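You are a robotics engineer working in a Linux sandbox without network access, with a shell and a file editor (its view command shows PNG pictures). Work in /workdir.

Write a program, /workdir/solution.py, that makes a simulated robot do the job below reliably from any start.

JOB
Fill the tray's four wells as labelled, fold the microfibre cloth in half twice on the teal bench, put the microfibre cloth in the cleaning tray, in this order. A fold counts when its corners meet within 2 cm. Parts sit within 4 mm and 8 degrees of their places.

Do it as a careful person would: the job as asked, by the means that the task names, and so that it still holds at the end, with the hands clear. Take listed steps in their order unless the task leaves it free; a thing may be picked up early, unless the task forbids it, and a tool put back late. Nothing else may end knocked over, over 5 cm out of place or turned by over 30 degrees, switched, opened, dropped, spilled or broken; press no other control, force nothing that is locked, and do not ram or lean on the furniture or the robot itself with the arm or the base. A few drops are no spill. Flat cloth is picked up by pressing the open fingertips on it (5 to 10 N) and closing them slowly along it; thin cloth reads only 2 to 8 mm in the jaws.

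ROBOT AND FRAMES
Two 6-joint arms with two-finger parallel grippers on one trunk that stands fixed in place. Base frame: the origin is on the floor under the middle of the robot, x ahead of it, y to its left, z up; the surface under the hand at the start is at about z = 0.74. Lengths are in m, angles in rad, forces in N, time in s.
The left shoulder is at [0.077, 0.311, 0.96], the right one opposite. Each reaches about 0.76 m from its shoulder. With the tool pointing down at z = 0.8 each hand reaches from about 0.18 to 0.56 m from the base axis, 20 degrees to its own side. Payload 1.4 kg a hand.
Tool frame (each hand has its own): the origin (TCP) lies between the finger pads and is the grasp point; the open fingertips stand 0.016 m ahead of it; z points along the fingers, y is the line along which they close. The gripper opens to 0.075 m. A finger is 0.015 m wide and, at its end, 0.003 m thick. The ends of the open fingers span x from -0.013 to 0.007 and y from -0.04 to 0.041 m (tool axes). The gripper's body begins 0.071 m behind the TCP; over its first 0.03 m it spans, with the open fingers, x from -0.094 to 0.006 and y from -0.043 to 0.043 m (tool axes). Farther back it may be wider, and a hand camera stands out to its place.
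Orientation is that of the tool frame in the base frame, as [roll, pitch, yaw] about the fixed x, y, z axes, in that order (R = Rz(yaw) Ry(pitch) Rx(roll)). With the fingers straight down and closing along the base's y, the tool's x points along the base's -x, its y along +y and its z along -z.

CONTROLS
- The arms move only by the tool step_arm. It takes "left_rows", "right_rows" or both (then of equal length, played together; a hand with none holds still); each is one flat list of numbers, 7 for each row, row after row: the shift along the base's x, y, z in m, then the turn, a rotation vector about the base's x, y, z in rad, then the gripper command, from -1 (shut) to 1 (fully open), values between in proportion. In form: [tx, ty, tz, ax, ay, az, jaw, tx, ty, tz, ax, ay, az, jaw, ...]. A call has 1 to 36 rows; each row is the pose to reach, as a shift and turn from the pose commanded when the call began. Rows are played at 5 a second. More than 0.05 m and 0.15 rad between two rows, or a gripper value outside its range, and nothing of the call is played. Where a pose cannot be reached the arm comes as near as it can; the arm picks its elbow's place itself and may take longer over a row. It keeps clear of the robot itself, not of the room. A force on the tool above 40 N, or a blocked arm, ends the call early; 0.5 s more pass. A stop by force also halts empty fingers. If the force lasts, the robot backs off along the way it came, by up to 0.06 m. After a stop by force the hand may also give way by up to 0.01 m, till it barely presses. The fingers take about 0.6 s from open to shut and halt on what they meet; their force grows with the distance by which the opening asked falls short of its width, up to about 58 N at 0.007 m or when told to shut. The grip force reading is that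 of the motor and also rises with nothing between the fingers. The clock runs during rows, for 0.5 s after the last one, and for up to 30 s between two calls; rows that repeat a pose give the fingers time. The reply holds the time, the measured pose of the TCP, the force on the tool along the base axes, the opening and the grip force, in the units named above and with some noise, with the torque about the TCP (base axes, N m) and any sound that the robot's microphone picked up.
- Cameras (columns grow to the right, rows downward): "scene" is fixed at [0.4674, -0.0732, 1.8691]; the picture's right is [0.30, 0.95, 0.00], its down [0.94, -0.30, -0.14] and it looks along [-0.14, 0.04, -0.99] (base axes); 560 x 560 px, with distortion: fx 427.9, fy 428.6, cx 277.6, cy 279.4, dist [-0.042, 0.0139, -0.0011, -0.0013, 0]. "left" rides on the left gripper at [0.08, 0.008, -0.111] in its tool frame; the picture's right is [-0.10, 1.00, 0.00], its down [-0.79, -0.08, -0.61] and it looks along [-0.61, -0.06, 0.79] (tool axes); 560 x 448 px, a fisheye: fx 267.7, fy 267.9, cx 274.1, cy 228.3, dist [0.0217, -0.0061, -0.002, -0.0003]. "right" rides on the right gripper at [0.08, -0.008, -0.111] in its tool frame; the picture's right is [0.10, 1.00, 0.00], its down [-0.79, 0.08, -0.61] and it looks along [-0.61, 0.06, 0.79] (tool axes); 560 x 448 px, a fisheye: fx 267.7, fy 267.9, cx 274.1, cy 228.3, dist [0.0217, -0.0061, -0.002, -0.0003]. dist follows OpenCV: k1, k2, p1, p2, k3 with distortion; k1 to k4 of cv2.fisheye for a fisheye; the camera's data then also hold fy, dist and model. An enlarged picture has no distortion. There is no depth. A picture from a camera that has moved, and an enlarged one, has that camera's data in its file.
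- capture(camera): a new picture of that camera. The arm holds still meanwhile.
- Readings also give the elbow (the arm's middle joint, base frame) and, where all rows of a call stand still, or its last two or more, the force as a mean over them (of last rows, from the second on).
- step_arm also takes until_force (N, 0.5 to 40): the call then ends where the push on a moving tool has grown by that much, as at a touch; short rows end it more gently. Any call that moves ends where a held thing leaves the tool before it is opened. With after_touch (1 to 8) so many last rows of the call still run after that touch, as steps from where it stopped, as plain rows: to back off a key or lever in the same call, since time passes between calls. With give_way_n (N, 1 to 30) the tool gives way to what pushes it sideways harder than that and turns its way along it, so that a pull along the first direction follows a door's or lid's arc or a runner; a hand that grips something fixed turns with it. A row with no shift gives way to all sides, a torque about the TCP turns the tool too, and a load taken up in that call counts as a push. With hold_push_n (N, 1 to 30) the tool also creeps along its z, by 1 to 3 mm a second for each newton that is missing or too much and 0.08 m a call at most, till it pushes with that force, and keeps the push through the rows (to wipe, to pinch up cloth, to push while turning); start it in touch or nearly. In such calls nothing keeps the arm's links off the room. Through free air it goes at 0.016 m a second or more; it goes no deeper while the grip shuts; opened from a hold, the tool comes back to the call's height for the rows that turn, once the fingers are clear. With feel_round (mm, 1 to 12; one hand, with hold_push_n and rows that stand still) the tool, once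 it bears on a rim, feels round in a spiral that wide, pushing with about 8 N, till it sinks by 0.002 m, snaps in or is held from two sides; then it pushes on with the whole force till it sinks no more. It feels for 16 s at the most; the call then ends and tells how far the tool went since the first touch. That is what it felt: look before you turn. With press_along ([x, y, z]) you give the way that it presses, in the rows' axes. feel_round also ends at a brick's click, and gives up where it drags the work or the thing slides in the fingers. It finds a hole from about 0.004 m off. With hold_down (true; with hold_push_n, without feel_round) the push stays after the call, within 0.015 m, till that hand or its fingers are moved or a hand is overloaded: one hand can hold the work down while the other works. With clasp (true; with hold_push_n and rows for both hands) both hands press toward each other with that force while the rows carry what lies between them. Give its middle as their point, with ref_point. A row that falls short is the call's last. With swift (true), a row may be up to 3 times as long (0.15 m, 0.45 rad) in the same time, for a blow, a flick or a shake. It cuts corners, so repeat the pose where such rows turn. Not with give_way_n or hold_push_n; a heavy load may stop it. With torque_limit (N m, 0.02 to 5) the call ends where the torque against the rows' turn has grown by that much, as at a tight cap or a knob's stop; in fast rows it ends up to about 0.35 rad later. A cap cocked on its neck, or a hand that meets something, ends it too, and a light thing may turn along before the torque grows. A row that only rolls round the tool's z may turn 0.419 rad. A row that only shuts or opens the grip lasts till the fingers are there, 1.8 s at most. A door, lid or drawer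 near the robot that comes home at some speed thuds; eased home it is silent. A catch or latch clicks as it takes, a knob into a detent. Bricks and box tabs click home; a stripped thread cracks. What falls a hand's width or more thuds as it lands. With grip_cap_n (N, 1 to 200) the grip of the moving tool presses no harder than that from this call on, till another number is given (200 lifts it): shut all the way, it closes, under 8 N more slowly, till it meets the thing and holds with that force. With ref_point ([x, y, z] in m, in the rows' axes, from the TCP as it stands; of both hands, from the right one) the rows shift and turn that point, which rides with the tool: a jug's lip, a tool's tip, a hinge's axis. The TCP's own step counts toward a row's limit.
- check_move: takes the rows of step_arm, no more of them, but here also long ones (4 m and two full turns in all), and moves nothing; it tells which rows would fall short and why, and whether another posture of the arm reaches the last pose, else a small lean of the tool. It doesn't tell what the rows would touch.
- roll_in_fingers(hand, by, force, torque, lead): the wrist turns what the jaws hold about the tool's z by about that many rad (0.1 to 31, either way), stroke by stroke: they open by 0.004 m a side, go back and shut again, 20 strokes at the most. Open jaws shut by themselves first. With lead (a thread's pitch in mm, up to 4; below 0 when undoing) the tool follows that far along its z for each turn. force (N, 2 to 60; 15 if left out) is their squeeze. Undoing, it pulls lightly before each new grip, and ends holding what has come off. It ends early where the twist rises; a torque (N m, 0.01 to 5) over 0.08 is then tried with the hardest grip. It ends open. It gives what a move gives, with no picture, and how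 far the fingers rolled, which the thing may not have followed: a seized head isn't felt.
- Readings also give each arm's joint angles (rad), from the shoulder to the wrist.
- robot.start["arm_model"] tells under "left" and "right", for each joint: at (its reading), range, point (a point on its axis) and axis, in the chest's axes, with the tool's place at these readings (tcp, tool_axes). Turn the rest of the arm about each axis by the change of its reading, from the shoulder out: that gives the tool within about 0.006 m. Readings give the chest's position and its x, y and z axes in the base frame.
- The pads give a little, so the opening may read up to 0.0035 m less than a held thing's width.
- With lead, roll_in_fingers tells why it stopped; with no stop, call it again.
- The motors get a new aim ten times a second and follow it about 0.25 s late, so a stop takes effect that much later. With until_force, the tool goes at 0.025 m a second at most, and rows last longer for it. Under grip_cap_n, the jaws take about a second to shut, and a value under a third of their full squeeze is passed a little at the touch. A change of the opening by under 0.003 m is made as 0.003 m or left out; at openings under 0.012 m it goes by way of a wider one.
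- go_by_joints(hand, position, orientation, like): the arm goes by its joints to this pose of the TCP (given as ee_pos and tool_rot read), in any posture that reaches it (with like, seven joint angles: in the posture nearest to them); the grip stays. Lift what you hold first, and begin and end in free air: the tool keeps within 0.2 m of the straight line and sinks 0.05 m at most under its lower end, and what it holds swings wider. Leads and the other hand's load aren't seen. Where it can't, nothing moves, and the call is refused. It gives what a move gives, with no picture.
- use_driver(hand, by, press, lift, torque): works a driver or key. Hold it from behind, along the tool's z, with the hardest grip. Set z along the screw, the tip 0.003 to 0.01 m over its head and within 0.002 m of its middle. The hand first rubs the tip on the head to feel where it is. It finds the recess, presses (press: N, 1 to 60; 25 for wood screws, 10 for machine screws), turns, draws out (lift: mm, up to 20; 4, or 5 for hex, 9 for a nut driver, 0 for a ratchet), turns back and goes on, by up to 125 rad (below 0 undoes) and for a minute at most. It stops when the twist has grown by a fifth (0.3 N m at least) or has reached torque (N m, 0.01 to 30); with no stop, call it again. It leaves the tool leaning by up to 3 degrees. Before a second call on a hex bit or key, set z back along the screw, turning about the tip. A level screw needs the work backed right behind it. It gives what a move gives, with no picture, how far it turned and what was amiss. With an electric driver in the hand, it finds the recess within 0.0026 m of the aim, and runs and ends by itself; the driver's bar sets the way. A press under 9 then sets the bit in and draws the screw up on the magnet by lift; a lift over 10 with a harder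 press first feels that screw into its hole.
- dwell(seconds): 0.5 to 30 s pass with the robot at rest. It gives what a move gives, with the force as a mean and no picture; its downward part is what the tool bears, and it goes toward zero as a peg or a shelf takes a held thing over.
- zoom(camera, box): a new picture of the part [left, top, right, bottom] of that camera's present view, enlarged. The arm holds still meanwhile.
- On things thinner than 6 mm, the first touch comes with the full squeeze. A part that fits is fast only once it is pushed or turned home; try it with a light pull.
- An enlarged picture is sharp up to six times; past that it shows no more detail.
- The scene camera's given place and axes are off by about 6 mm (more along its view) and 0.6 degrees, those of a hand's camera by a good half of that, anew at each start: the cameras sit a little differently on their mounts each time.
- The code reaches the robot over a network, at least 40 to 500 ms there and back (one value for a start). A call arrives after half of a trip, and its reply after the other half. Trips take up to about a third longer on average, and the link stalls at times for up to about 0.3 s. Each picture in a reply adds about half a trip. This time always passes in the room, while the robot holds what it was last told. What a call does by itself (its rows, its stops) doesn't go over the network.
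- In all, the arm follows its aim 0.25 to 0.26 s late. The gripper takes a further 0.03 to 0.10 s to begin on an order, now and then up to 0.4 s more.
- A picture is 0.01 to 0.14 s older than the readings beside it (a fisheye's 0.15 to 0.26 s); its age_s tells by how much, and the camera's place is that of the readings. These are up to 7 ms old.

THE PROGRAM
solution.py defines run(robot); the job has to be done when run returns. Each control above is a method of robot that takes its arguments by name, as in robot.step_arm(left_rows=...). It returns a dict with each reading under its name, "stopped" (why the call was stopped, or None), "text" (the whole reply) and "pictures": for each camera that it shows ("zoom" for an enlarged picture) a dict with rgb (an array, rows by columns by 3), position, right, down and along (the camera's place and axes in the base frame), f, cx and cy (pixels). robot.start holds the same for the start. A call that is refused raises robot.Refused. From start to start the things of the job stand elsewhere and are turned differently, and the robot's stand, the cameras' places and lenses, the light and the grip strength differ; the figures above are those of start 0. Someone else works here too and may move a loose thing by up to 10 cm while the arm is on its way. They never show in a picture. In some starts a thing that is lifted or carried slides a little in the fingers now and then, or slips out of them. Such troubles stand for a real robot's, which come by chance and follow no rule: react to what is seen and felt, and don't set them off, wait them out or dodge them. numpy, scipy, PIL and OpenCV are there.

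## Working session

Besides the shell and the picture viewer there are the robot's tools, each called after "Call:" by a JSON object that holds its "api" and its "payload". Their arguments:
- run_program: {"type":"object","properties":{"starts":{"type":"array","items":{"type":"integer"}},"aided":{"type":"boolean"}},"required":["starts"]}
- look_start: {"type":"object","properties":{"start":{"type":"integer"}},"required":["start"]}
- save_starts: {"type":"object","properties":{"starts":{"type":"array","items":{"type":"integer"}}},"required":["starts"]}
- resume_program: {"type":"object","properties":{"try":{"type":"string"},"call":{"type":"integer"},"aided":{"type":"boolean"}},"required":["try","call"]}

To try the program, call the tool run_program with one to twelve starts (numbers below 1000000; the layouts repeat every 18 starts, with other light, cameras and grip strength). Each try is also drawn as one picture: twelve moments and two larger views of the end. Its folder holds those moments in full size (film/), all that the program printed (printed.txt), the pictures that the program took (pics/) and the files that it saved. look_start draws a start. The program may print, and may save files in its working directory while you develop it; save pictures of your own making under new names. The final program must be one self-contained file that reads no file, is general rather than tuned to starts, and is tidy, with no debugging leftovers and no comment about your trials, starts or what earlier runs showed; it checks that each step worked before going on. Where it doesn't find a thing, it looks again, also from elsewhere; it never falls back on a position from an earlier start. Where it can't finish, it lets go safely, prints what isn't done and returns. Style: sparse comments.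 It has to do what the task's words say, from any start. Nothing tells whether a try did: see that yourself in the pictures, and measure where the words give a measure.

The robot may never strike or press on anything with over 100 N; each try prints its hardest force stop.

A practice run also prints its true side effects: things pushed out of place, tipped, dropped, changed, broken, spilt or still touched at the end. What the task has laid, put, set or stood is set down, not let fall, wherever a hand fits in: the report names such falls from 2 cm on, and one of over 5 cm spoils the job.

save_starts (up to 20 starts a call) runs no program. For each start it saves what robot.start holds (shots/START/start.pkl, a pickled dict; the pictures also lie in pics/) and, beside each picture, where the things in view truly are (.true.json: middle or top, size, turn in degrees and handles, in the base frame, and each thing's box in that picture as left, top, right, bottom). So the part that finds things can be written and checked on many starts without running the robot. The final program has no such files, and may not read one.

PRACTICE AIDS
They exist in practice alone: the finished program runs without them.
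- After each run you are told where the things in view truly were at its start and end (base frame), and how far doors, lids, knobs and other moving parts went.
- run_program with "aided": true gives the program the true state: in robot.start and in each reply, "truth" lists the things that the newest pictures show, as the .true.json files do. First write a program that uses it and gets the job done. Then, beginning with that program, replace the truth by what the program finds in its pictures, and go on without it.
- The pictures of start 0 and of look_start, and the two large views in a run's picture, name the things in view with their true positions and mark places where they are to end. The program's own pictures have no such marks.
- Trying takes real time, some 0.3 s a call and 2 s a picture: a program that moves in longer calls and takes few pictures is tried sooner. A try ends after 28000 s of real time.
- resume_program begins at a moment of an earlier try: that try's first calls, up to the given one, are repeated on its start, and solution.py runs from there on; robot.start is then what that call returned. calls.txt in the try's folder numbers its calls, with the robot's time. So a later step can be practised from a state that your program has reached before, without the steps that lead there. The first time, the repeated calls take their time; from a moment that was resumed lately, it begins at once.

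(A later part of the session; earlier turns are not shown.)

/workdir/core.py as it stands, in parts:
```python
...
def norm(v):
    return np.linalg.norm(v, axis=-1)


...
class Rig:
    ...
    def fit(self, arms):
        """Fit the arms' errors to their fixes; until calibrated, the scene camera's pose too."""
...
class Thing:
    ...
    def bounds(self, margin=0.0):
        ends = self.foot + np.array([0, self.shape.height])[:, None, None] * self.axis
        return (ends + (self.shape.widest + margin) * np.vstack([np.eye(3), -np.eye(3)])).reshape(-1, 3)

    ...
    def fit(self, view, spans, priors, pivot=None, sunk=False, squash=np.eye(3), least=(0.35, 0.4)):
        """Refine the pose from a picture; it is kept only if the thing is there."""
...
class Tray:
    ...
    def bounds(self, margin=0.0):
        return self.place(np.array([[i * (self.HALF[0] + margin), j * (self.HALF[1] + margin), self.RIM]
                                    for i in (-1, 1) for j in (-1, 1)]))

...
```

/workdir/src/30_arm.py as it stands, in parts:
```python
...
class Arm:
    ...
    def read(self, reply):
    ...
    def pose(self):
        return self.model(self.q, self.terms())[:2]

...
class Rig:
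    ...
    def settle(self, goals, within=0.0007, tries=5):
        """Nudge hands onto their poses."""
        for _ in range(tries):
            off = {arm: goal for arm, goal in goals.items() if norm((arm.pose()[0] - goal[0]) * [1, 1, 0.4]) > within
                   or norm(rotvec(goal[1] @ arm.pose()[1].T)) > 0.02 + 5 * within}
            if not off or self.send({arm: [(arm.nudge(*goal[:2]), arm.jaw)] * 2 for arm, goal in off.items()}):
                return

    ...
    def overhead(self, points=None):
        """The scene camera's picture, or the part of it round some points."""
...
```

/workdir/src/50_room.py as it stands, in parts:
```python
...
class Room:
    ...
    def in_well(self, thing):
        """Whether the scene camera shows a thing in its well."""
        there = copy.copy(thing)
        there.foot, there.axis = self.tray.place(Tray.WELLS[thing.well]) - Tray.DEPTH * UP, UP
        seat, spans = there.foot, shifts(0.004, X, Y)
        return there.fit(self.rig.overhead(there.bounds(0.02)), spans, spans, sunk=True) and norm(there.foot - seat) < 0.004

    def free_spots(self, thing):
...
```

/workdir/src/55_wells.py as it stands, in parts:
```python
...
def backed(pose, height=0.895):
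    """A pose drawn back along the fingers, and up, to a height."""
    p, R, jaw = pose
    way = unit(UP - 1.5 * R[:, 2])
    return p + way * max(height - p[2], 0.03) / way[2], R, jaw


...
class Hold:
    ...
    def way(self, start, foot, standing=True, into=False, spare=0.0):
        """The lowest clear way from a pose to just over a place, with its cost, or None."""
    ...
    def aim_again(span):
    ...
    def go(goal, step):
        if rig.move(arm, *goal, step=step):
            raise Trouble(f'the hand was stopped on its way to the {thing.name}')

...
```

```bash
cd /workdir; cat src/40_fit.py src/45_things.py
```

```text
# ---------------------------------------------------------------- fitting outlines

def snap(view, edges, pivot, spans, priors):
    """Shift and turn (about pivot) that lay model edges on the picture's edges, and the share that lie on one.

    Edges are points, tangents and signs (which side is brighter, or 0). Spans are the motions searched widely,
    priors those that are then refined, each as rows of shift and turn.
    """
    points, tangents, signs = edges
    pixels = view.project(points)
    keep = view.inside(pixels, 3)
    if keep.sum() < 30:
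        return np.zeros(6), 0.0
    points, tangents, signs, pixels = points[keep], tangents[keep], signs[keep], pixels[keep]
    along = unit(view.project(points + 1e-4 * tangents) - pixels)
    normal = along[:, ::-1] * [1, -1]
    G = np.stack([((view.project(points + 1e-4 * e) - pixels) * normal).sum(1) / 1e-4 for e in np.eye(3)], 1)
    J = np.hstack([G, np.cross(points - pivot, G)])
    reach = int(min(np.abs(J @ spans.T).sum(1).max(), 150)) + 8
    offsets = np.arange(-reach, reach + 1)
    image = cv2.GaussianBlur(np.log(view.rgb.astype(np.float32) + 12), (0, 0), 0.9)
    lines = pixels[:, None] + offsets[:, None] * normal[:, None]
    slope = np.gradient(sum(sample(image, lines + k * along[:, None]) for k in (-1.5, 0, 1.5)) / 3, axis=1)
    size = np.where(signs[:, None] == 0, norm(slope), np.maximum(signs[:, None] * slope.sum(2), 0) / np.sqrt(3))
    strength = size / (size + 0.05)
    strength -= ndimage.uniform_filter1d(strength, 15)
    rows = np.arange(len(points))

    ticks = np.array([np.linspace(-1, 1, {1: 81, 2: 41, 3: 15}.get(len(spans), 9))] * len(spans))
    grid = np.stack(np.meshgrid(*ticks), -1).reshape(-1, len(spans)) @ spans
    step = np.abs(J @ spans.T).mean(0).max() * (ticks[0, 1] - ticks[0, 0])
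    x = np.zeros(6)
    for scale in (1, 0.25, 0.06):
        wide = ndimage.maximum_filter1d(strength, 2 * int(step * scale / 2) + 1)
        trials = x + scale * grid
        index = np.clip(np.rint(trials @ J.T).astype(int) + reach, 0, 2 * reach)
        x = trials[ndimage.uniform_filter1d(wide, 3)[rows, index].sum(1).argmax()]

    A = J @ priors.T
    for window in (4, 3, 2, 2):
        guess = J @ x
        near = np.abs(offsets - guess[:, None]) <= window
        k = np.clip(np.where(near, size, -1).argmax(1), 1, 2 * reach - 1)
        a, b, c = size[rows, k - 1], size[rows, k], size[rows, k + 1]
        miss = offsets[k] + np.clip(0.5 * (c - a) / (2 * b - a - c + 1e-9), -0.5, 0.5) - guess
        seen = (b >= a) & (b >= c) & (strength[rows, k] > 0.08)
        w = 0.2 * seen / (1 + miss ** 2)
        known = np.linalg.lstsq(priors.T, x, rcond=None)[0]
        x = x + np.linalg.solve(A.T @ (A * w[:, None]) + np.eye(len(priors)), A.T @ (w * miss) - known) @ priors
    return x, float(np.mean(seen & (np.abs(miss) < 1.5)))


def shifts(size, *ways):
    return np.array([np.r_[size * np.asarray(way), 0, 0, 0] for way in ways])


def turns(size, *ways):
    return np.roll(shifts(size, *ways), 3, 1)


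def circle(count):
    angles = (np.arange(count) + 0.5) * 2 * np.pi / count
    return np.c_[np.cos(angles), np.sin(angles), np.zeros(count)]


def colours(rgb):
    """Masks by colour, after balancing the picture on the bench's teal."""
    bench = teal(rgb)
    r, g, b = image = channels(rgb)
    if bench.mean() > 0.02:
        r, g, b = image * (np.array([70, 125, 140]) / np.percentile(image[:, bench], 60, axis=1))[:, None, None]
    top, low = np.maximum(np.maximum(r, g), b), np.minimum(np.minimum(r, g), b)
    return dict(orange=(r > 1.4 * g) & (g > 1.45 * b), red=(r > 1.35 * g) & (g <= 1.45 * b) & (r > 1.35 * b),
                blue=(b > 1.4 * g) & (b > 1.5 * r), white=(low > 0.62 * top) & (top > 62) & (r > 0.72 * g),
                black=(top < 66) & (low > 0.45 * top), green=(r < 0.5 * g) & (b < 1.3 * g))


class Shape:
    """A turned body: rows of height, radius (mm), whether a line shows there, and the colour from there up."""

    def __init__(self, *rows):
        self.z, self.r = np.array([row[:2] for row in rows]).T / 1000
        self.rows, self.marked = rows, [row[2] for row in rows]
        self.height, self.widest = self.z[-1], self.r.max()
        profile = np.array([[0, 0], *zip(self.z, self.r), [self.height, 0]])
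        paints = [rows[0][3], *(row[3] for row in rows)]
        patches = []
        for a, b, paint in zip(profile, profile[1:], paints):
            count = int(norm(b - a) / 0.007) + 1
            dz, dr = unit(b - a)
            for z, r in a + (b - a) * (np.arange(count)[:, None] + 0.5) / count:
                patches += [(r * way + z * UP, dz * way - dr * UP, r * norm(b - a) / count, paint)
                            for way in circle(12) if paint]
        self.points, self.normals, self.areas, self.paints = map(np.array, zip(*patches))

    def above(self, z):
        """The part of the body over a height."""
        below = [row for row in self.rows if row[0] <= 1000 * z]
        return Shape((1000 * z, 1000 * self.radius(z), 0, below[-1][3]), *self.rows[len(below):])

    def radius(self, z):
        return np.interp(z, self.z, self.r)

    def distance(self, points, foot, axis):
        z = (points - foot) @ axis
        aside = norm(points - foot - z[..., None] * axis) - self.radius(z)
        return np.maximum(aside, np.maximum(z - self.height, -z))

    def hides(self, points, foot, axis, camera):
        march = points[:, None] + unit(camera - points)[:, None] * np.arange(0.002, 0.16, 0.002)[:, None]
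        return (self.distance(march, foot, axis) < -0.0002).any(1)

    def edges(self, foot, axis, camera):
        x = unit(np.cross(np.cross(axis, camera - foot + 1e-6), axis))
        R = np.array([x, np.cross(axis, x), axis]).T
        eye = (camera - foot) @ R
        points, tangents = [], []
        for z, r, marked in zip(self.z, self.r, self.marked):
            if marked:
                ring = circle(int(2 * np.pi * r / 0.0015))
                points += list(r * ring + z * UP)
                tangents += list(np.cross(UP, ring))
        for z in np.arange(self.z[0] + 0.001, self.height, 0.0015):
            r = self.radius(z)
            flare = (self.radius(z + 1e-4) - r) / 1e-4
            cos = (r + flare * (eye[2] - z)) / max(eye[0], 1e-6)
            for sin in np.sqrt(1 - cos ** 2) * np.array([1, -1]) if abs(cos) < 0.95 else ():
                points.append([r * cos, r * sin, z])
                tangents.append([flare * cos, flare * sin, 1])
        points, tangents = foot + np.array(points) @ R.T, np.array(tangents) @ R.T
        keep = ~self.hides(points, foot, axis, camera)
        return points[keep], tangents[keep], np.zeros(keep.sum())

    def likeness(self, view, masks, feet, axis, strict=False, blending=('green',)):
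        """How well the picture's colours match the body at each of these feet, and end at its outline."""
        x = unit(np.cross(axis, [0.6, 0.7, 0.3]))
        R = np.array([x, np.cross(axis, x), axis]).T
        points, normals = feet[:, None] + self.points @ R.T, self.normals @ R.T
        facing = (unit(view.p - points) * normals).sum(-1)
        names, paint = np.unique(self.paints, return_inverse=True)
        layers = np.array([masks[name] for name in names])

        def share(places, weights):
            pixels = np.rint(view.project(places)).astype(int)
            inside = view.inside(pixels)
            x, y = np.moveaxis(pixels * inside[..., None], -1, 0)
            counted = 0.25 * weights.sum(1) + 0.75 * (weights * inside).sum(1)
            return (layers[paint, y, x] * weights * inside).sum(1) / (counted + 1e-12)

        shown = np.maximum(facing, 0) * self.areas
        rim = np.maximum(0.3 - np.abs(facing), 1e-6) * self.areas * ~np.isin(self.paints, blending)
        score = share(points, shown) - 0.5 * share(points + 0.005 * normals, rim)
        for part in (shown * (paint == i) for i in range(len(names) if strict else 0)):
            score -= 0.5 * (part.sum(1) > 0.1 * shown.sum(1)) * (share(points, part) < 0.15)
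        return score
# ---------------------------------------------------------------- the things and the tray

X, Y = np.eye(3)[:2]


class Thing:
    """One of the things for the wells. It is held at the height hold, where it is girth thick."""

    def __init__(self, name, well, hold, girth, squeeze, *profile):
        self.name, self.well, self.hold, self.girth, self.squeeze = name, well, hold, girth, squeeze
        self.shape = Shape(*profile)
        self.foot, self.axis = None, UP
        self.stowed, self.setbacks = False, 0

    def middle(self):
        return self.foot + self.axis * self.shape.height / 2

    def bounds(self, margin=0.0):
        ends = self.foot + np.array([0, self.shape.height])[:, None, None] * self.axis
        return (ends + (self.shape.widest + margin) * np.vstack([np.eye(3), -np.eye(3)])).reshape(-1, 3)

    def distance(self, points):
        return self.shape.distance(points, self.foot, self.axis)

    def fit(self, view, spans, priors, pivot=None, sunk=False, squash=np.eye(3), least=(0.35, 0.4)):
        """Refine the pose from a picture; it is kept only if the thing is there."""
        foot, axis = self.foot, self.axis
        shape = self.shape.above(Tray.DEPTH + 0.003) if sunk else self.shape
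        pivot = self.middle() if pivot is None else pivot
        for scale in (1, 0.15):
            points, tangents, signs = shape.edges(foot, axis, foot + np.linalg.solve(squash, view.p - foot))
            x, share = snap(view, (foot + (points - foot) @ squash, tangents @ squash, signs), pivot, scale * spans, priors)
            foot, axis = moved(foot, axis, x, pivot)
        masks = colours(view.rgb)
        masks['red'] = masks['orange'] = masks['red'] | masks['orange']
        self.quality = share, shape.likeness(view, masks, foot[None], axis, blending=('green', 'black'))[0]
        if np.any(np.less(self.quality, least)):
            return False
        self.foot, self.axis = foot, axis
        return True

    def fit_at_rest(self, view, span=0.008):
        level = np.vstack([shifts(0.01, X, Y), shifts(0.0005, UP)])
        if self.axis[2] > 0.9:
            return self.fit(view, shifts(span, X, Y), level)
        return self.fit(view, np.vstack([shifts(span, X, Y), turns(0.15, UP)]), np.vstack([level, turns(0.2, UP)]))

    def guesses(self, view, floor):
        """The likeliest poses in a picture, standing or lying; floor gives the height of what bears it."""
        masks, shape = colours(view.rgb), self.shape
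        pixels = np.argwhere(np.ones(view.rgb.shape[:2], bool))[:, ::-1].reshape(*view.rgb.shape[:2], 2)
        stride = max(1, int(0.003 * view.f[0] / (view.p[2] - BENCH)))
        found = []
        for paint in set(shape.paints) - {'green'}:
            mask = masks[paint].astype(np.uint8)
            broad = cv2.morphologyEx(mask, cv2.MORPH_OPEN, np.ones((20 * stride, 20 * stride), np.uint8))
            seeds = pixels[::stride, ::stride][(mask > broad)[::stride, ::stride]]
            seeds = seeds[::len(seeds) // 1200 + 1]
            band = np.average(shape.points[shape.paints == paint, 2], weights=shape.areas[shape.paints == paint])
            top = shape.points[shape.paints == paint, 2].max()
            for axis, along, lift in [(UP, band, 0), (UP, top, 0)] + [(way, band, self.girth / 2) for way in circle(24)]:
                feet = view.ground(seeds, BENCH + lift + along * axis[2]) - along * axis
                feet[:, 2] = floor(feet) + lift
                feet = feet[np.isfinite(feet[:, 2])]
                if len(feet):
                    scores = shape.likeness(view, masks, feet, axis, strict=axis[2] < 0.5)
                    found.append((scores.max() + 0.03 * axis[2], feet[scores.argmax()], axis))
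        return [guess for guess in sorted(found, key=lambda guess: -guess[0])[:3] if guess[0] > 0.5]


def the_things():
    return [Thing('swab tube', 0, 0.056, 0.018, 32, (1.2, 8.9, 1, 'white'), (63, 9, 0, 'white'), (66, 9.4, 0, 'white'),
                  (67.1, 9.3, 1, 'blue'), (78.4, 9.2, 1, 'blue')),
            Thing('dust brush', 1, 0.048, 0.024, 40, (0, 11.9, 1, 'red'), (44.8, 11.9, 1, None), (56.5, 11.4, 1, 'black'),
                  (80, 15.6, 0, 'black')),
            Thing('air blower', 3, 0.039, 0.044, 30, (0, 19.8, 1, 'orange'), (3, 21.8, 1, 'orange'), (40, 21.8, 0, 'orange'),
                  (52, 20.5, 0, 'orange'), (62, 16, 0, 'orange'), (72.5, 7.1, 0, 'orange'), (73, 7, 1, 'black'),
                  (104.5, 1.9, 1, 'black')),
            Thing('screen cleaner', 2, 0.060, 0.035, 40, (0, 17.3, 1, 'green'), (26, 17.8, 1, 'white'), (63.6, 17.8, 1, 'green'),
                  (74.6, 17.8, 1, 'green'), (86.3, 10.6, 1, 'white'), (108, 10.5, 0, 'white'))]


class Tray:
    """The cleaning tray; its x axis runs from the basin to the wells."""

    HALF = np.array([0.139, 0.1025])
    RIM, FLOOR, WALL = 0.0275, 0.004, 0.004
    DEPTH = RIM - FLOOR
    BASIN = np.array([-0.037, 0.0, FLOOR])
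    WELLS = np.array([[0.111, -0.0807, RIM], [0.111, -0.0372, RIM], [0.111, 0.0152, RIM], [0.111, 0.0725, RIM]])
    BORES = [0.00965, 0.0127, 0.01818, 0.02268]

    def __init__(self, centre, yaw):
        self.p, self.R = at(centre, BENCH), rot(yaw * UP)

    def place(self, points):
        return self.p + points @ self.R.T

    def bounds(self, margin=0.0):
        return self.place(np.array([[i * (self.HALF[0] + margin), j * (self.HALF[1] + margin), self.RIM]
                                    for i in (-1, 1) for j in (-1, 1)]))

    def distance(self, points):
        local = (points - self.p) @ self.R
        return np.maximum((np.abs(local[..., :2]) - self.HALF).max(-1), local[..., 2] - self.RIM)

    def fit(self, view, things, span, depth=0.0):
        """Refine the pose from the wells' rims; it is kept only if they are there."""
        parts = [(well + r * ring, np.cross(UP, ring), np.full(len(ring), sign))
                 for well, bore in zip(self.WELLS, self.BORES) for r, sign in ((bore, -1), (bore + self.WALL, 1))
                 for ring in [circle(int(2 * np.pi * r / 0.0015))]]
        points, tangents, signs = map(np.concatenate, zip(*parts))
        p, R, pivot = self.p, self.R, self.place(self.WELLS.mean(0))
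        spans = np.vstack([shifts(span, X, Y), shifts(depth, UP) if depth else turns(5 * span, UP)])
        priors = np.vstack([shifts(0.01, X, Y), shifts(depth + 1e-5, UP), turns(0.05, UP), turns(depth + 1e-5, X, Y)])
        for scale in (1, 0.1):
            rims = p + points @ R.T
            seen = np.ones(len(rims), bool)
            for thing in things:
                seen &= ~thing.shape.hides(rims, thing.foot, thing.axis, view.p)
            x, share = snap(view, (rims[seen], tangents[seen] @ R.T, signs[seen]), pivot, scale * spans, priors)
            p, R = moved(p, R, x, pivot)
        self.quality = share
        if share < 0.5:
            return False
        self.p, self.R = p, R
        return True


def tray_guesses(view):
    """Poses of white patches that have the tray's size."""
    white = cv2.morphologyEx(colours(view.rgb)['white'].astype(np.uint8), cv2.MORPH_CLOSE, np.ones((3, 3), np.uint8))
    white = cv2.morphologyEx(white, cv2.MORPH_OPEN, np.ones((2, 2), np.uint8))
    found = []
    for contour in cv2.findContours(white, cv2.RETR_EXTERNAL, cv2.CHAIN_APPROX_NONE)[0]:
        centre, size, turn = cv2.minAreaRect(view.ground(contour[:, 0], BENCH + 0.015)[:, :2].astype(np.float32) * 1000)
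        miss = norm(np.sort(size)[::-1] / 2000 - Tray.HALF)
        if miss < 0.03:
            yaw = np.radians(turn + 90 * (size[1] > size[0]))
            found += [(miss + 0.001 * abs(wrap(a)), Tray(np.array(centre) / 1000, a)) for a in (yaw, yaw + np.pi)]
    return [tray for _, tray in sorted(found, key=lambda entry: entry[0])]
```

```bash
cd /workdir; cat src/55_wells.py
```

```text
# ---------------------------------------------------------------- filling the wells

DIP = 0.0016


def align(a, b):
    """The smallest rotation that takes direction a to b."""
    axis = np.cross(a, b)
    return rot(unit(axis) * np.arctan2(norm(axis), a @ b))


def backed(pose, height=0.895):
    """A pose drawn back along the fingers, and up, to a height."""
    p, R, jaw = pose
    way = unit(UP - 1.5 * R[:, 2])
    return p + way * max(height - p[2], 0.03) / way[2], R, jaw


def reaches(arm, poses, spare=0.005):
    q = None
    for p, R, _ in poses:
        q = arm.joints(p + spare * unit(p - arm.shoulder), R, q)
        if q is None:
            return False
    return True


def withdraw(rig, arm):
    """Back a hand away along its fingers."""
    pose = arm.state()
    try:
        rig.play({arm: line(pose, backed(pose), 0.015)}, rest=0)
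    except OutOfReach:
        rig.rise(arm)


def awkwardness(arm, pose):
    yaw, tilt = yaw_tilt(pose[1])
    return 0.3 * abs(wrap(yaw - bearing(pose[0] - arm.shoulder))) + abs(tilt - 0.2)


class Hold:
    """A thing in a hand, as it is or as it will be."""

    def __init__(self, room, arm, thing, pose):
        self.room, self.rig, self.arm, self.thing = room, room.rig, arm, thing
        self.take_seat(*pose[:2])

    def take_seat(self, p, R):
        self.foot, self.axis = (self.thing.foot - p) @ R, self.thing.axis @ R

    def pose_for(self, foot, R):
        return foot - R @ self.foot, R, 0.0

    def upright(self, R):
        return align(R @ self.axis, UP) @ R

    def depth(self):
        """How deep the foot can go into a well with the fingertips clear of the rim."""
        return min(Tray.DEPTH, norm(self.foot) - TIP - 0.005)

    def near(self, foot, R):
        """The pose for the foot's place, leaning out as far as the reach needs."""
        out = unit(at(foot - self.arm.shoulder, 0))
        poses = [self.pose_for(foot, rot(lean * np.cross(out, UP)) @ R) for lean in np.arange(0, 0.16, 0.03)]
        return next((pose for pose in poses if reaches(self.arm, [pose])), poses[0])

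    def clearance(self, poses):
        """How far the hand and the thing stay from all else on a way."""
        skin = self.foot + self.thing.shape.points[::2] @ align(UP, self.axis).T
        points = np.vstack([p + skin @ R.T for p, R, _ in poses])
        return min(self.room.hand_clearance([(p, R, self.thing.girth) for p, R, _ in poses], self.thing),
                   self.room.clearance(points, self.thing) if points[:, 2].min() > BENCH - 0.003 else -1.0)

    def endings(self, R, foot, standing, into, spare):
        """Poses that put the thing down at a place, standing or lying across the robot; the best first."""
        if standing:
            ends = [self.pose_for(foot, rot(yaw * UP) @ self.upright(R)) for yaw in np.arange(24) * np.pi / 12]
        else:
            turns_ = [rot((yaw - bearing(R @ self.axis)) * UP) @ R for yaw in np.pi + np.arange(-3, 4) * np.pi / 12]
            ends = [self.pose_for(foot + self.thing.girth / 2 * UP - self.thing.hold * T @ self.axis, T) for T in turns_]
        rated = []
        for p, T, _ in ends:
            opened = p, T, self.thing.girth + 0.008
            if reaches(self.arm, [opened, backed(opened)], 0.005 + 3 * spare):
                room = self.room.hand_clearance([opened] + line(opened, backed(opened), 0.02), self.thing)
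                if room > 0.001:
                    blind = into * abs(wrap(yaw_tilt(T)[0] - bearing(self.room.tray.R[:, 0])))
                    rated.append((awkwardness(self.arm, opened) + 0.4 * blind + 60 * max(0.015 - room, 0), (p, T, 0.0)))
        return sorted(rated, key=lambda entry: entry[0])

    def way(self, start, foot, standing=True, into=False, spare=0.0):
        """The lowest clear way from a pose to just over a place, with its cost, or None."""
        for cost, end in self.endings(start[1], foot - into * self.depth() * UP, standing, into, spare)[:3]:
            over = end[0] + (0.025 + into * self.depth()) * UP
            lead_in = [-0.07 * self.room.tray.R[:, 0], -0.07 * self.room.tray.R[:, 0], np.zeros(3)] if into else [np.zeros(3)] * 3
            for height, lead in zip((0.048 if into else 0.035, 0.075, 0.125), lead_in):
                lifted = at(start[0], max(start[0][2], BENCH + height - (start[1] @ self.foot)[2]))
                high = at(over + lead, max(over[2], BENCH + height - (end[1] @ self.foot)[2]))
                if not reaches(self.arm, [(lifted, start[1], 0)]):
                    lifted = lifted - 0.025 * unit(at(lifted - self.arm.shoulder, 0))
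                out = at(lifted - self.arm.shoulder, 0)
                keys = [(start[0], start[1], 0.0), (lifted, start[1], 0.0),
                        (lifted + unit(out) * np.clip(0.22 - norm(out), 0, 0.03), start[1], 0.0),
                        (high, *end[1:]), (over + lead, *end[1:]), (over, *end[1:])]
                path = route([key for key, before in zip(keys, [None] + keys)
                              if before is None or norm(key[0] - before[0]) > 0.001 or key[1] is not before[1]], step=0.02)
                if (self.clearance(path) > 0.001 + spare / 2 and self.clearance(path[2:-3] or path) > 0.009 + spare
                        and reaches(self.arm, path[::2] + path[-1:], 0.002 + spare)):
                    return cost + 2 * height, path
        return None

    def holds(self):
        return 0.65 * self.thing.girth < self.arm.opening < self.thing.girth + 0.009

    def check(self, stop=None):
        if not self.holds():
            raise Trouble(f'the {self.thing.name} is not in the hand')
        if stop:
            raise Trouble(f'the hand was stopped: {stop}')

    def follow(self):
        p, R = self.arm.pose()
        self.thing.foot, self.thing.axis = p + R @ self.foot, R @ self.axis

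    def inspect(self, also=np.zeros((0, 3)), slid=0.006, sunk=False):
        """See how the thing sits in the fingers; returns the picture."""
        self.check()
        self.follow()
        view = self.rig.look(self.arm, np.vstack([self.thing.bounds(0.012), also]))
        p, R = self.arm.pose()
        across = np.cross(R[:, 1], self.thing.axis)
        priors = np.vstack([shifts(0.005, across, self.thing.axis), shifts(0.0007, R[:, 1]), turns(0.1, R[:, 1]),
                            turns(0.015, across)])
        flat = 1 - (self.arm.opening + 0.0022) / self.thing.girth
        squash = np.eye(3) - flat * (flat > 0.08) * (np.outer(R[:, 1], R[:, 1]) - 0.5 * np.outer(across, across))
        for span in (slid, 0.018, 0.04):
            spans = np.vstack([shifts(span / 2, across), shifts(span, self.thing.axis), turns(min(15 * span, 0.5), R[:, 1])])
            if self.thing.fit(view, spans, priors, p, sunk, squash, (0.58 if span < 0.03 else 0.42, 0.15)):
                self.take_seat(p, R)
                return view
        dump('inspect',view,self.thing,(p,R),self.arm.opening,sunk)
        raise Trouble(f'the {self.thing.name} does not sit in the fingers')

    def carry(self, path):
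        self.check(self.rig.play({self.arm: path}))
        self.follow()

    def release(self):
        arm = self.arm
        self.follow()
        self.rig.relax(arm)
        self.rig.grip({arm: arm.opening}, 1, 0, free=False)
        self.rig.grip({arm: self.thing.girth + 0.008}, 3, 2, free=False)
        withdraw(self.rig, arm)

    def set_down(self, foot, standing, look=True):
        arm = self.arm
        if look:
            self.inspect()
        R = self.upright(arm.pose()[1]) if standing else arm.pose()[1]
        if not standing:
            foot = at(self.thing.foot, foot[2] + self.thing.girth / 2)
        goal = self.near(foot + 0.004 * UP, R)
        self.check(self.rig.move(arm, *goal, step=0.008))
        self.rig.settle({arm: goal}, 0.002, 2)
        self.press(at(arm.pose()[0] + R @ self.foot, foot[2] - 0.001), R, -1.5 * UP)
        self.release()

    def put_back(self, spot):
        """Set the thing down where it came from, or else on what lies under it."""
        self.follow()
        try:
            if self.room.tray.distance(self.thing.foot) < 0.012:
                self.carry(line(self.arm.state(), self.near(at(self.thing.foot, BENCH + 0.045), self.arm.pose()[1]), 0.006))
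            for standing in (True, False):
                way = self.way(self.arm.state(), spot, standing)
                if way:
                    self.carry(way[1])
                    return self.set_down(spot, standing, look=False)
            self.set_down(at(self.thing.foot, BENCH + Tray.FLOOR), self.thing.axis[2] > 0.7, look=False)
        except Trouble:
            self.release()

    def sight_well(self, span):
        """The well's mouth, seen in one picture with the thing in the fingers."""
        tray = copy.copy(self.room.tray)
        view = self.inspect(tray.place(Tray.WELLS[[0, -1]] + [[0, -0.02, 0], [0, 0.03, 0]]), span)
        if not any(tray.fit(view, self.room.placed(), wide, 0.004) for wide in (span, 0.015)):
            raise Trouble('the tray is no longer where it was')
        self.room.set_tray(Tray(tray.p, bearing(tray.R[:, 0])))
        return tray.place(Tray.WELLS[self.thing.well])

    def leaning(self):
        """The hand's orientation with the thing leaning back, so that one side of its foot dips; and its heading."""
        R = self.upright(self.arm.pose()[1])
        ahead = heading(yaw_tilt(R)[0])
        return rot(2 * DIP / self.thing.girth * np.cross(ahead, UP)) @ R, ahead

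    def hover(self, mouth, within):
        R, ahead = self.leaning()
        goal = self.near(mouth + 0.005 * ahead + (DIP + 0.003) * UP, R)
        if norm(goal[0] - self.arm.pose()[0]) > 0.004:
            self.check(self.rig.move(self.arm, *goal, step=0.006))
        self.rig.settle({self.arm: goal}, within, 3)

    def press(self, foot, R, force):
        """Bring the foot toward a place, where it is to bear on what it meets with a force."""
        arm = self.arm
        aims = arm.aims(line(arm.state(), self.near(foot, R), 0.003, 0.03, 5))
        lead = arm.strain(force, self.foot)
        rows = [(aim + lead * min(1, (k + 1) / 3), jaw) for k, (aim, jaw) in enumerate(aims + aims[-1:] * 2)]
        self.check(self.rig.send({arm: rows}, free=False))
        self.follow()

    def slip_in(self, mouth):
        """Dip the foot's edge into the well, draw it to the wall and stand the thing up; tells whether it sank."""
        R, ahead = self.leaning()
        self.press(mouth + 0.0045 * ahead, R, -0.8 * UP)
        say('     ',np.round((self.thing.foot-mouth)*1e3,1),'tilt',np.round(np.degrees(self.thing.axis[:2]),1),np.round(self.arm.edge(),1))
        if (self.thing.foot - mouth) @ ahead < -0.0015:
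            return False
        for pull in (0.5, 1.2, 2.0):
            self.press(mouth - 0.001 * ahead - 0.002 * UP, R, -pull * ahead - (1 + pull) * UP)
            say('     ',np.round((self.thing.foot-mouth)*1e3,1),'tilt',np.round(np.degrees(self.thing.axis[:2]),1),np.round(self.arm.edge(),1))
            if (self.thing.foot - mouth) @ ahead < -0.009:
                return False
            if self.thing.foot[2] < mouth[2] - 0.0015:
                break
        self.press(at(mouth, min(self.thing.foot[2], mouth[2]) - 0.006), self.upright(R), -0.5 * ahead - 3 * UP)
        return self.thing.foot[2] < mouth[2] - 0.004 and norm((self.thing.foot - mouth)[:2]) < 0.011

    def sink(self, mouth):
        """Push the thing to the well's floor; tells whether it is seen to stand there."""
        goal = mouth - self.depth() * UP
        for push in (2, 5):
            self.press(goal, self.upright(self.arm.pose()[1]), -push * UP)
            if self.thing.foot[2] < goal[2] + 0.003:
                break
        say('bottom',np.round((self.thing.foot-mouth)*1e3,1),'tilt',np.round(np.degrees(self.thing.axis[:2]),1),self.arm.force)
        self.inspect(sunk=True)
        say('  seen',np.round((self.thing.foot-mouth)*1e3,1),'tilt',np.round(np.degrees(self.thing.axis[:2]),1),np.round(self.thing.quality,2),truth(self.rig,self.thing))
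        return self.thing.foot[2] < mouth[2] - 0.011 and self.thing.axis[2] > 0.985

    def insert(self):
        rig, arm, thing = self.rig, self.arm, self.thing
        rig.look(arm)
        mouth = self.sight_well(0.008)
        for _ in range(6):
            self.hover(mouth, 0.002)
            mouth = self.sight_well(0.004)
            self.hover(mouth, 0.001)
            self.follow(); say('settled',np.round((self.thing.foot-mouth)*1e3,1),'tilt',np.round(np.degrees(self.thing.axis[:2]),1),'q',np.round(self.thing.quality,2),'seat',np.round(self.foot*1e3,1))
            if self.slip_in(mouth) and self.sink(mouth):
                break
            self.check(rig.move(arm, *self.near(at(thing.foot, mouth[2] + 0.014), arm.pose()[1]), step=0.006))
            mouth = self.sight_well(0.006)
        else:
            raise Trouble(f'the {thing.name} does not go into its well')
        self.release()
        thing.foot, thing.axis = mouth - Tray.DEPTH * UP, UP
        spans = np.vstack([shifts(0.004, X, Y), shifts(0.024, UP)])
        view=rig.look(arm, thing.bounds(0.02)); save(view,'in%d'%thing.well)
        if thing.fit(view, spans, np.vstack([shifts(0.002, X, Y), shifts(0.01, UP)]), sunk=True):
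            thing.stowed = thing.quality[0] > 0.5 and norm(thing.foot - mouth + Tray.DEPTH * UP) < 0.008
        say('stowed',thing.stowed,np.round((thing.foot - mouth + Tray.DEPTH * UP)*1e3,1),np.round(thing.quality,2),truth(rig,thing))


def grasps(room, arm, thing):
    """Poses that take a thing, each with its cost; the best first."""
    jaw, spot = 2 * thing.shape.widest + 0.018, thing.foot + thing.hold * thing.axis
    if thing.axis[2] > 0.9:
        yaws, tilts = bearing(spot - arm.shoulder) + np.arange(-7, 8) * np.pi / 12, np.arange(-0.25, 1.0, 0.15)
    else:
        yaws, tilts = bearing(thing.axis) + np.array([0, np.pi]), (-0.6, -0.3, 0.0, 0.3, 0.6, 0.82)
    rated = []
    for R in (tool(yaw, tilt) for yaw in yaws for tilt in tilts):
        p = spot + 0.003 * R[:, 0]
        if thing.axis[2] < 0.9:
            p = spot - toe(R) - (thing.girth / 2 - 0.002) * UP * min(1, 0.012 / (thing.girth / 2 - 0.002))
        pose = p, R, jaw
        if norm((p - arm.shoulder)[:2]) < 0.5 + 0.27 * abs(yaw_tilt(R)[1]):
            path = [pose] + line(pose, backed(pose), 0.02)
            room_ = min(room.hand_clearance(path, thing), room.hand_clearance(path) + 0.012)
            if room_ > 0.004:
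                rated.append((awkwardness(arm, pose) + 60 * max(0.018 - room_, 0), pose))
    for cost, pose in sorted(rated, key=lambda entry: entry[0]):
        if reaches(arm, [pose, backed(pose)]):
            yield cost, pose


def plan_move(room, arm, thing, foot, standing=True, into=False, limit=np.inf):
    """A grasp from which the arm can bring the thing to a place, or None."""
    plans = []
    for tried, (cost, pose) in enumerate(grasps(room, arm, thing)):
        if cost > limit or tried > (6 if plans else 24):
            break
        way = Hold(room, arm, thing, pose).way(pose, foot, standing, into, 0.005)
        if way and cost + way[0] < limit:
            plans.append((cost + way[0], pose, way[1]))
    for _, pose, path in sorted(plans, key=lambda plan: plan[0])[:4]:
        near = [(p - 0.012 * unit(p * [1, 1, 0]), R, jaw) for p, R, jaw in (backed(pose), pose)]
        if reaches(arm, near, 0) and room.rig.allows(arm, near + path[1::len(path) // 20 + 1]):
            return pose
    return None


def pick_up(room, arm, thing, pose):
    """Take a thing, with close looks on the way whether it is still where it was."""
    rig = room.rig

    def aim_again(span):
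        middle, axis = thing.middle(), thing.axis
        view=rig.look(arm, thing.bounds(span + 0.005))
        if not thing.fit_at_rest(view, span):
            dump('rest',view,thing,span); say(thing.quality,truth(rig,thing))
            raise Trouble(f'the {thing.name} is no longer where it was')
        turn = align(axis, thing.axis)
        return thing.middle() + turn @ (pose[0] - middle), turn @ pose[1], pose[2]

    def go(goal, step):
        if rig.move(arm, *goal, step=step):
            raise Trouble(f'the hand was stopped on its way to the {thing.name}')

    rig.rise(arm, height=0.89)
    rig.swing({arm: backed(pose)})
    rig.look(arm)
    pose = aim_again(0.009)
    go(backed(pose, thing.bounds()[:, 2].max() - thing.shape.widest + 0.025), 0.02)
    pose = aim_again(0.005)
    go(pose, 0.012)
    rig.settle({arm: pose}, 0.001, 3)
    stop = rig.grip({arm: 0.0}, 3, 5, free=False, grip_cap_n=thing.squeeze)
    return Hold(room, arm, thing, arm.pose()), stop


def bring(room, arm, thing, pose, foot, standing=True, into=False):
    hold, origin = None, at(thing.middle(), BENCH)
    try:
        hold, stop = pick_up(room, arm, thing, pose)
        origin = at(thing.middle(), thing.foot[2] if thing.axis[2] > 0.9 else BENCH)
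        say('picked',thing.name,arm.name,'open %.1f'%(arm.opening*1e3),'grip',arm.grip,'seat',np.round(hold.foot*1e3,1),np.round(np.degrees(hold.axis),1))
        hold.check(stop)
        way = hold.way(arm.state(), foot, standing, into)
        if way is None:
            raise Trouble(f'there is no free way for the {thing.name}')
        hold.carry(way[1])
        if into:
            checkpoint(hold,room.rig,'w%d'%thing.well)
            hold.insert()
        else:
            hold.set_down(foot, standing)
        say('seat',np.round(hold.foot*1e3,1),np.round(np.degrees(hold.axis),1))
    except Trouble:
        if hold and hold.holds():
            hold.put_back(origin)
        else:
            room.rig.grip({arm: pose[2]}, free=False)
            withdraw(room.rig, arm)
        raise


def advance(room, thing):
    """Bring a thing into its well, or else to where the right hand can take it there."""
    left, right = room.rig.arms
    well = room.tray.place(Tray.WELLS[thing.well])
    pose = plan_move(room, right, thing, well, into=True, limit=1.6)
    if pose:
        return bring(room, right, thing, pose, well, into=True)
    spots = room.free_spots(thing)
    for standing in (True, False)[:1 + (thing.axis[2] < 0.9)]:
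        for spot in spots:
            for arm in sorted(room.rig.arms, key=lambda arm: norm(thing.foot - arm.shoulder)):
                pose = plan_move(room, arm, thing, spot, standing)
                if pose:
                    return bring(room, arm, thing, pose, spot, standing)
    raise OutOfReach(f'no hand can take the {thing.name}')


def fill_wells(room):
    rig = room.rig
    for _ in range(30):
        waiting = [thing for thing in room.things if not thing.stowed and thing.setbacks < 6]
        if not waiting:
            break
        rig.park(*rig.arms)
        room.find(waiting)
        thing = min(waiting, key=lambda thing: thing.setbacks // 2)
        say('==',thing.name,None if thing.foot is None else np.round(thing.middle()*1e3).astype(int),np.round(thing.axis,2),truth(rig,thing),'t',rig.robot.t); checkpoint(room,rig,'s%d'%_)
        try:
            if thing.foot is None:
                raise Trouble(f'the {thing.name} is not to be seen')
            if not thing.stowed:
                advance(room, thing)
        except Trouble as trouble:
            print(f'Trying again: {trouble}.'); say('TROUBLE',trouble)
            thing.setbacks += 1
            room.find_tray()
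    missing = [thing.name for thing in room.things if not thing.stowed]
    if missing:
        raise Trouble('not in its well: ' + ', '.join(missing))
```

```bash
cd /workdir; python - <<'EOF'
s=open('src/50_room.py').read()
old="""        return there.fit(self.rig.overhead(there.bounds(0.02)), spans, spans, sunk=True) and norm(there.foot - seat) < 0.004
"""
new="""        there.fit(self.rig.overhead(there.bounds(0.02)), spans, spans, sunk=True, least=(0, 0))
        share, likeness = there.quality
        return norm(there.foot - seat) < 0.0045 and (likeness > 0.65 or share > 0.6 and likeness > 0.25)
"""
assert old in s
open('src/50_room.py','w').write(s.replace(old,new))
s=open('src/55_wells.py').read()
old="""    pose = aim_again(0.005)
    go(pose, 0.012)
"""
new="""    pose = aim_again(0.005)
    rig.settle({arm: backed(pose, arm.pose()[0][2] - 0.001, 0)}, 0.002, 2)
    go(pose, 0.012)
"""
s=s.replace(old,new)
s=s.replace("def backed(pose, height=0.895):","def backed(pose, height=0.895, least=0.03):").replace("max(height - p[2], 0.03) / way[2]","max(height - p[2], least) / way[2]")
open('src/55_wells.py','w').write(s)
EOF
cat src/60_sheet.py src/70_fold.py harness.py build.sh; sed -n 1,60p src/20_cam.py
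```

```text
# ---------------------------------------------------------------- seeing the cloth

def yellow(rgb):
    r, g, b = channels(rgb)
    return (b < 0.7 * g) & (g > 0.66 * r) & (g < 1.04 * r) & (r > 35)


def cloth_mask(view):
    mask = ndimage.binary_opening(yellow(view.rgb))
    labels, count = ndimage.label(mask)
    if not count:
        return mask
    return ndimage.binary_fill_holes(labels == np.bincount(labels.ravel())[1:].argmax() + 1)


def outline(view, z=BENCH + 0.001):
    """The cloth's outline on the bench, counter-clockwise, or None."""
    mask = cloth_mask(view)
    if mask.sum() < 200:
        return None
    fine = cv2.resize(cv2.GaussianBlur(mask.astype(np.float32), (0, 0), 0.6), None, fx=2, fy=2) > 0.4
    contour = max(cv2.findContours(fine.astype(np.uint8), cv2.RETR_EXTERNAL, cv2.CHAIN_APPROX_NONE)[0], key=len)
    points = view.ground(contour[:, 0] / 2 - 0.25, z)
    return points if cv2.contourArea(points[:, :2].astype(np.float32), True) > 0 else points[::-1]


def sharp_corner(points, outward):
    """The outline's corner that sticks out farthest in a direction."""
    i = np.argmax(points @ outward)
    ring = np.roll(points, -i, 0)
    lines = []
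    for side in (ring[:len(ring) // 2], ring[:len(ring) // 2:-1]):
        reach = np.maximum.accumulate(norm(side - ring[0]))
        near = side[(reach > 0.003) & (reach < 0.016), :2]
        if len(near) < 5:
            return ring[0]
        lines.append((near.mean(0), np.linalg.svd(near - near.mean(0), full_matrices=False)[2][0]))
    (a, u), (b, v) = lines
    M = np.array([u, -v]).T
    if abs(np.linalg.det(M)) < 0.5:
        return ring[0]
    corner = at(a + u * np.linalg.solve(M, b - a)[0], ring[0, 2])
    return corner if norm(corner - ring[0]) < 0.005 else ring[0]


def quad(points, ahead=0.0):
    """Corners near left, near right, far right and far left, as seen along the heading ahead."""
    turn = np.radians(cv2.minAreaRect(points[:, :2].astype(np.float32) * 1000)[2])
    turn = ahead + wrap(4 * (turn - ahead)) / 4
    return np.array([sharp_corner(points, heading(turn + k * np.pi / 4)) for k in (3, 5, 7, 1)])


# ---------------------------------------------------------------- handling the cloth

LAYER = 0.0013


def left_of(ahead):
    return heading(ahead + np.pi / 2)


def toe(R):
    """From the TCP to the fingertips' lowest point."""
    return R @ [np.clip(0.0015 - 0.08 * R[2, 0], -0.004, 0.007), 0.0, 0.0155]


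def bear_down(rig, poses, force, rest=2):
    """Bring hands down onto poses and push there; returns the aims that do so."""
    aims = {}
    for arm, (p, R) in poses.items():
        steps = arm.aims(line(arm.state(), (p, R, arm.jaw), 0.006))
        (last, jaw), push = steps[-1], arm.strain(-force * UP)
        aims[arm] = steps + [(last + push * min(1, k / 3), jaw) for k in range(1, 4 + rest)]
    rig.send(aims, free=False)
    return {arm: steps[-1][0] for arm, steps in aims.items()}


def land(rig, spots, jaw, force):
    """Press the fingertips on spots, given with the hands' rotations."""
    poses = {arm: (spot - toe(R), R) for arm, (spot, R) in spots.items()}
    rig.play({arm: route([arm.state(), (p + 0.03 * UP, R, jaw)]) + line((p + 0.03 * UP, R, jaw), (p + 0.007 * UP, R, jaw), 0.008)
              for arm, (p, R) in poses.items()})
    rig.settle({arm: (p + 0.006 * UP, R) for arm, (p, R) in poses.items()}, 0.0015, 2)
    return bear_down(rig, poses, force)


def gather(rig, aims, rows=10):
    """Close the fingers slowly while they push; a stop drops the push, so it is put back."""
    for _ in range(4):
        stop = rig.send({arm: [(aim, arm.opening)] + [(aim, arm.opening * max(0, 1 - k / rows)) for k in range(1, rows + 4)]
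                         for arm, aim in aims.items()}, free=False)
        if not stop:
            return
        rows = 4


class Grip:
    """Hands on one edge of the cloth, moved as one."""

    def __init__(self, rig, arms, ahead):
        self.rig = rig
        poses = {arm: arm.pose() for arm in arms}
        middle = np.mean([p + toe(R) for p, R in poses.values()], axis=0)
        back = rot(-ahead * UP)
        self.seats = {arm: (back @ (p - middle), back @ R) for arm, (p, R) in poses.items()}
        self.station = np.r_[middle, ahead, 0.0]

    def poses(self, station):
        """A station is the fingertips' middle, the cloth's heading and the fingers' lean along it."""
        turn = rot(station[3] * UP) @ rot([0, -station[4], 0])
        return {arm: (station[:3] + turn @ p, turn @ R) for arm, (p, R) in self.seats.items()}

    def reaches(self, station):
        return all(arm.joints(p + 0.006 * unit(p - arm.shoulder), R) is not None
                   for arm, (p, R) in self.poses(station).items())

    def carry(self, stations, step=0.02, rest=1):
        """Go through stations, leaning more where the reach needs it."""
        rows = [self.station]
        for goal in stations:
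            change = goal - rows[-1]
            count = int(max(norm(change[:3]) / step, np.abs(change[3:]).max() / 0.07)) + 1
            rows += list(rows[-1] + change * np.arange(1, count + 1)[:, None] / count)
        rows = np.array(rows[1:])
        for row in rows:
            while not self.reaches(row) and row[4] < 1.1:
                row[4] += 0.05
        apart = np.abs(np.arange(len(rows))[:, None] - np.arange(len(rows)))
        rows[:, 4] = (rows[:, 4] - 0.07 * apart).max(1)
        stop = self.rig.play({arm: [(*self.poses(row)[arm], arm.jaw) for row in rows] for arm in self.seats}, rest)
        self.station = rows[-1]
        return stop
import pickle, numpy as np, time, traceback, os, glob
np.set_printoptions(precision=4,suppress=True,linewidth=200)
def say(*a):
    with open('dev.txt','a') as f: print(*a,file=f)
class Spy:
    def __init__(s,r): s.r=r; s.start=r.start; s.Refused=r.Refused; s.n=0; s.truth={}; s.t=0; s.keep(r.start)
    def keep(s,x):
        for t in x.get('truth',[]) or []: s.truth[t['name']]=t
        s.t=x.get('t',s.t)
    def __getattr__(s,name):
        if name.startswith('__'): raise AttributeError(name)
        f=getattr(s.r,name)
        def g(**k):
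            x=f(**k); s.n+=1; s.keep(x); s.last=x
            extra=[l for l in x['text'].split('\n') if not l.startswith(('t:','left_','right_','chest','left joints','right joints','taken','every row')) and 'times;' not in l and not l.startswith('stops so far')]
            if extra: say(f'   [{s.n} {name} t={s.t}]',extra)
            return x
        return g
def checkpoint(obj,rig,tag):
    r=rig.robot; rig.robot=None
    pickle.dump(obj,open(f'cp_{tag}.pkl','wb')); rig.robot=r
    say('CHECKPOINT',tag,'call',r.n,'t',r.t)
def restore(robot,path):
    obj=pickle.load(open('/workdir/runs/'+path,'rb')); rig=getattr(obj,'rig',obj); rig.robot=Spy(robot)
    import core
    for a in rig.arms: a.__dict__.setdefault('friction',core.FRICTION)
    return obj
def save(view,name):
    import cv2
    cv2.imwrite(name+'.png',view.rgb[...,::-1])
def st(arm,tag=''):
    from core import yaw_tilt
    p,R=arm.pose()
    say(f'{tag} {arm.name[0]} p',p,'yt',np.round(np.degrees(yaw_tilt(R)),1),'roll %.1f'%np.degrees(R[2,1]),'F',arm.force,'open %.1f g %.1f'%(arm.opening*1e3,arm.grip),'lag',np.round((arm.aim-arm.q)*1e3))
def corners(rig): return np.array(rig.robot.truth['microfibre cloth']['own_corners'])
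def truth(rig,th):
    t=rig.robot.truth.get(th.name); return 'true %s tilt %s'%(np.round(np.array(t['centre'])*1e3).astype(int),t.get('tilt')) if t else '-'
def dump(tag,*objs):
    n=len(glob.glob('dump_*')); pickle.dump(objs,open(f'dump_{n}_{tag}.pkl','wb'))
#!/bin/bash
cd /workdir
(cat src/10_base.py; echo "from harness import say,save,checkpoint,truth,dump"; cat src/[2-8]*.py) > core.py
# ---------------------------------------------------------------- cameras

class View:
    """A picture with its camera."""

    def __init__(self, picture):
        self.rgb = picture['rgb']
        self.p = np.array(picture['position'], float)
        self.R = nearest_rotation(np.array([picture[k] for k in ('right', 'down', 'along')]).T)
        self.f = np.array([picture['f'], picture.get('fy', picture['f'])])
        self.c = np.array([picture['cx'], picture['cy']])
        self.model = picture.get('model')
        self.k = np.array(picture.get('dist', []), float)
        self.hand = None

    def _distort(self, x):
        if self.model != 'radial':
            return x
        k, a, b = self.k, x[..., :1], x[..., 1:]
        r = np.minimum(a * a + b * b, 2.0)
        tangent = [2 * k[2] * a * b + k[3] * (r + 2 * a * a), 2 * k[3] * a * b + k[2] * (r + 2 * b * b)]
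        return x * (1 + k[0] * r + k[1] * r ** 2 + k[4] * r ** 3) + np.concatenate(tangent, -1)

    def _fisheye(self, t):
        return 1 + sum(k * t ** (2 * i + 2) for i, k in enumerate(self.k))

    def project(self, points):
        X = (np.asarray(points, float) - self.p) @ self.R
        if self.model == 'fisheye':
            t = np.minimum(np.arctan2(norm(X[..., :2]), X[..., 2]), 1.6)[..., None]
            x = unit(X[..., :2]) * t * self._fisheye(t)
        else:
            x = self._distort(X[..., :2] / np.maximum(X[..., 2:], 1e-3))
        return x * self.f + self.c

    def rays(self, pixels):
        """Directions in the camera's axes."""
        d = (np.asarray(pixels, float) - self.c) / self.f
        if self.model == 'fisheye':
            t = r = norm(d)[..., None]
            for _ in range(6):
                t = r / self._fisheye(t)
            return np.concatenate([unit(d) * np.sin(t), np.cos(t)], -1)
        x = d
        for _ in range(6):
            x = x + d - self._distort(x)
        return unit(np.concatenate([x, np.ones_like(x[..., :1])], -1))

    def ground(self, pixels, z=BENCH):
        d = self.rays(pixels) @ self.R.T
        return self.p + d * (z - self.p[2]) / np.minimum(d[..., 2:], -1e-3)

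    def inside(self, pixels, margin=0):
        size = np.array(self.rgb.shape[1::-1])
        ok = ((pixels >= margin) & (pixels <= size - 1 - margin)).all(-1)
        return ok & (norm(pixels - self.c) < 285 - margin) if self.model == 'fisheye' else ok

    def box(self, points, margin=4):
        """A square zoom box round some points."""
        px = self.project(points).reshape(-1, 2)
```

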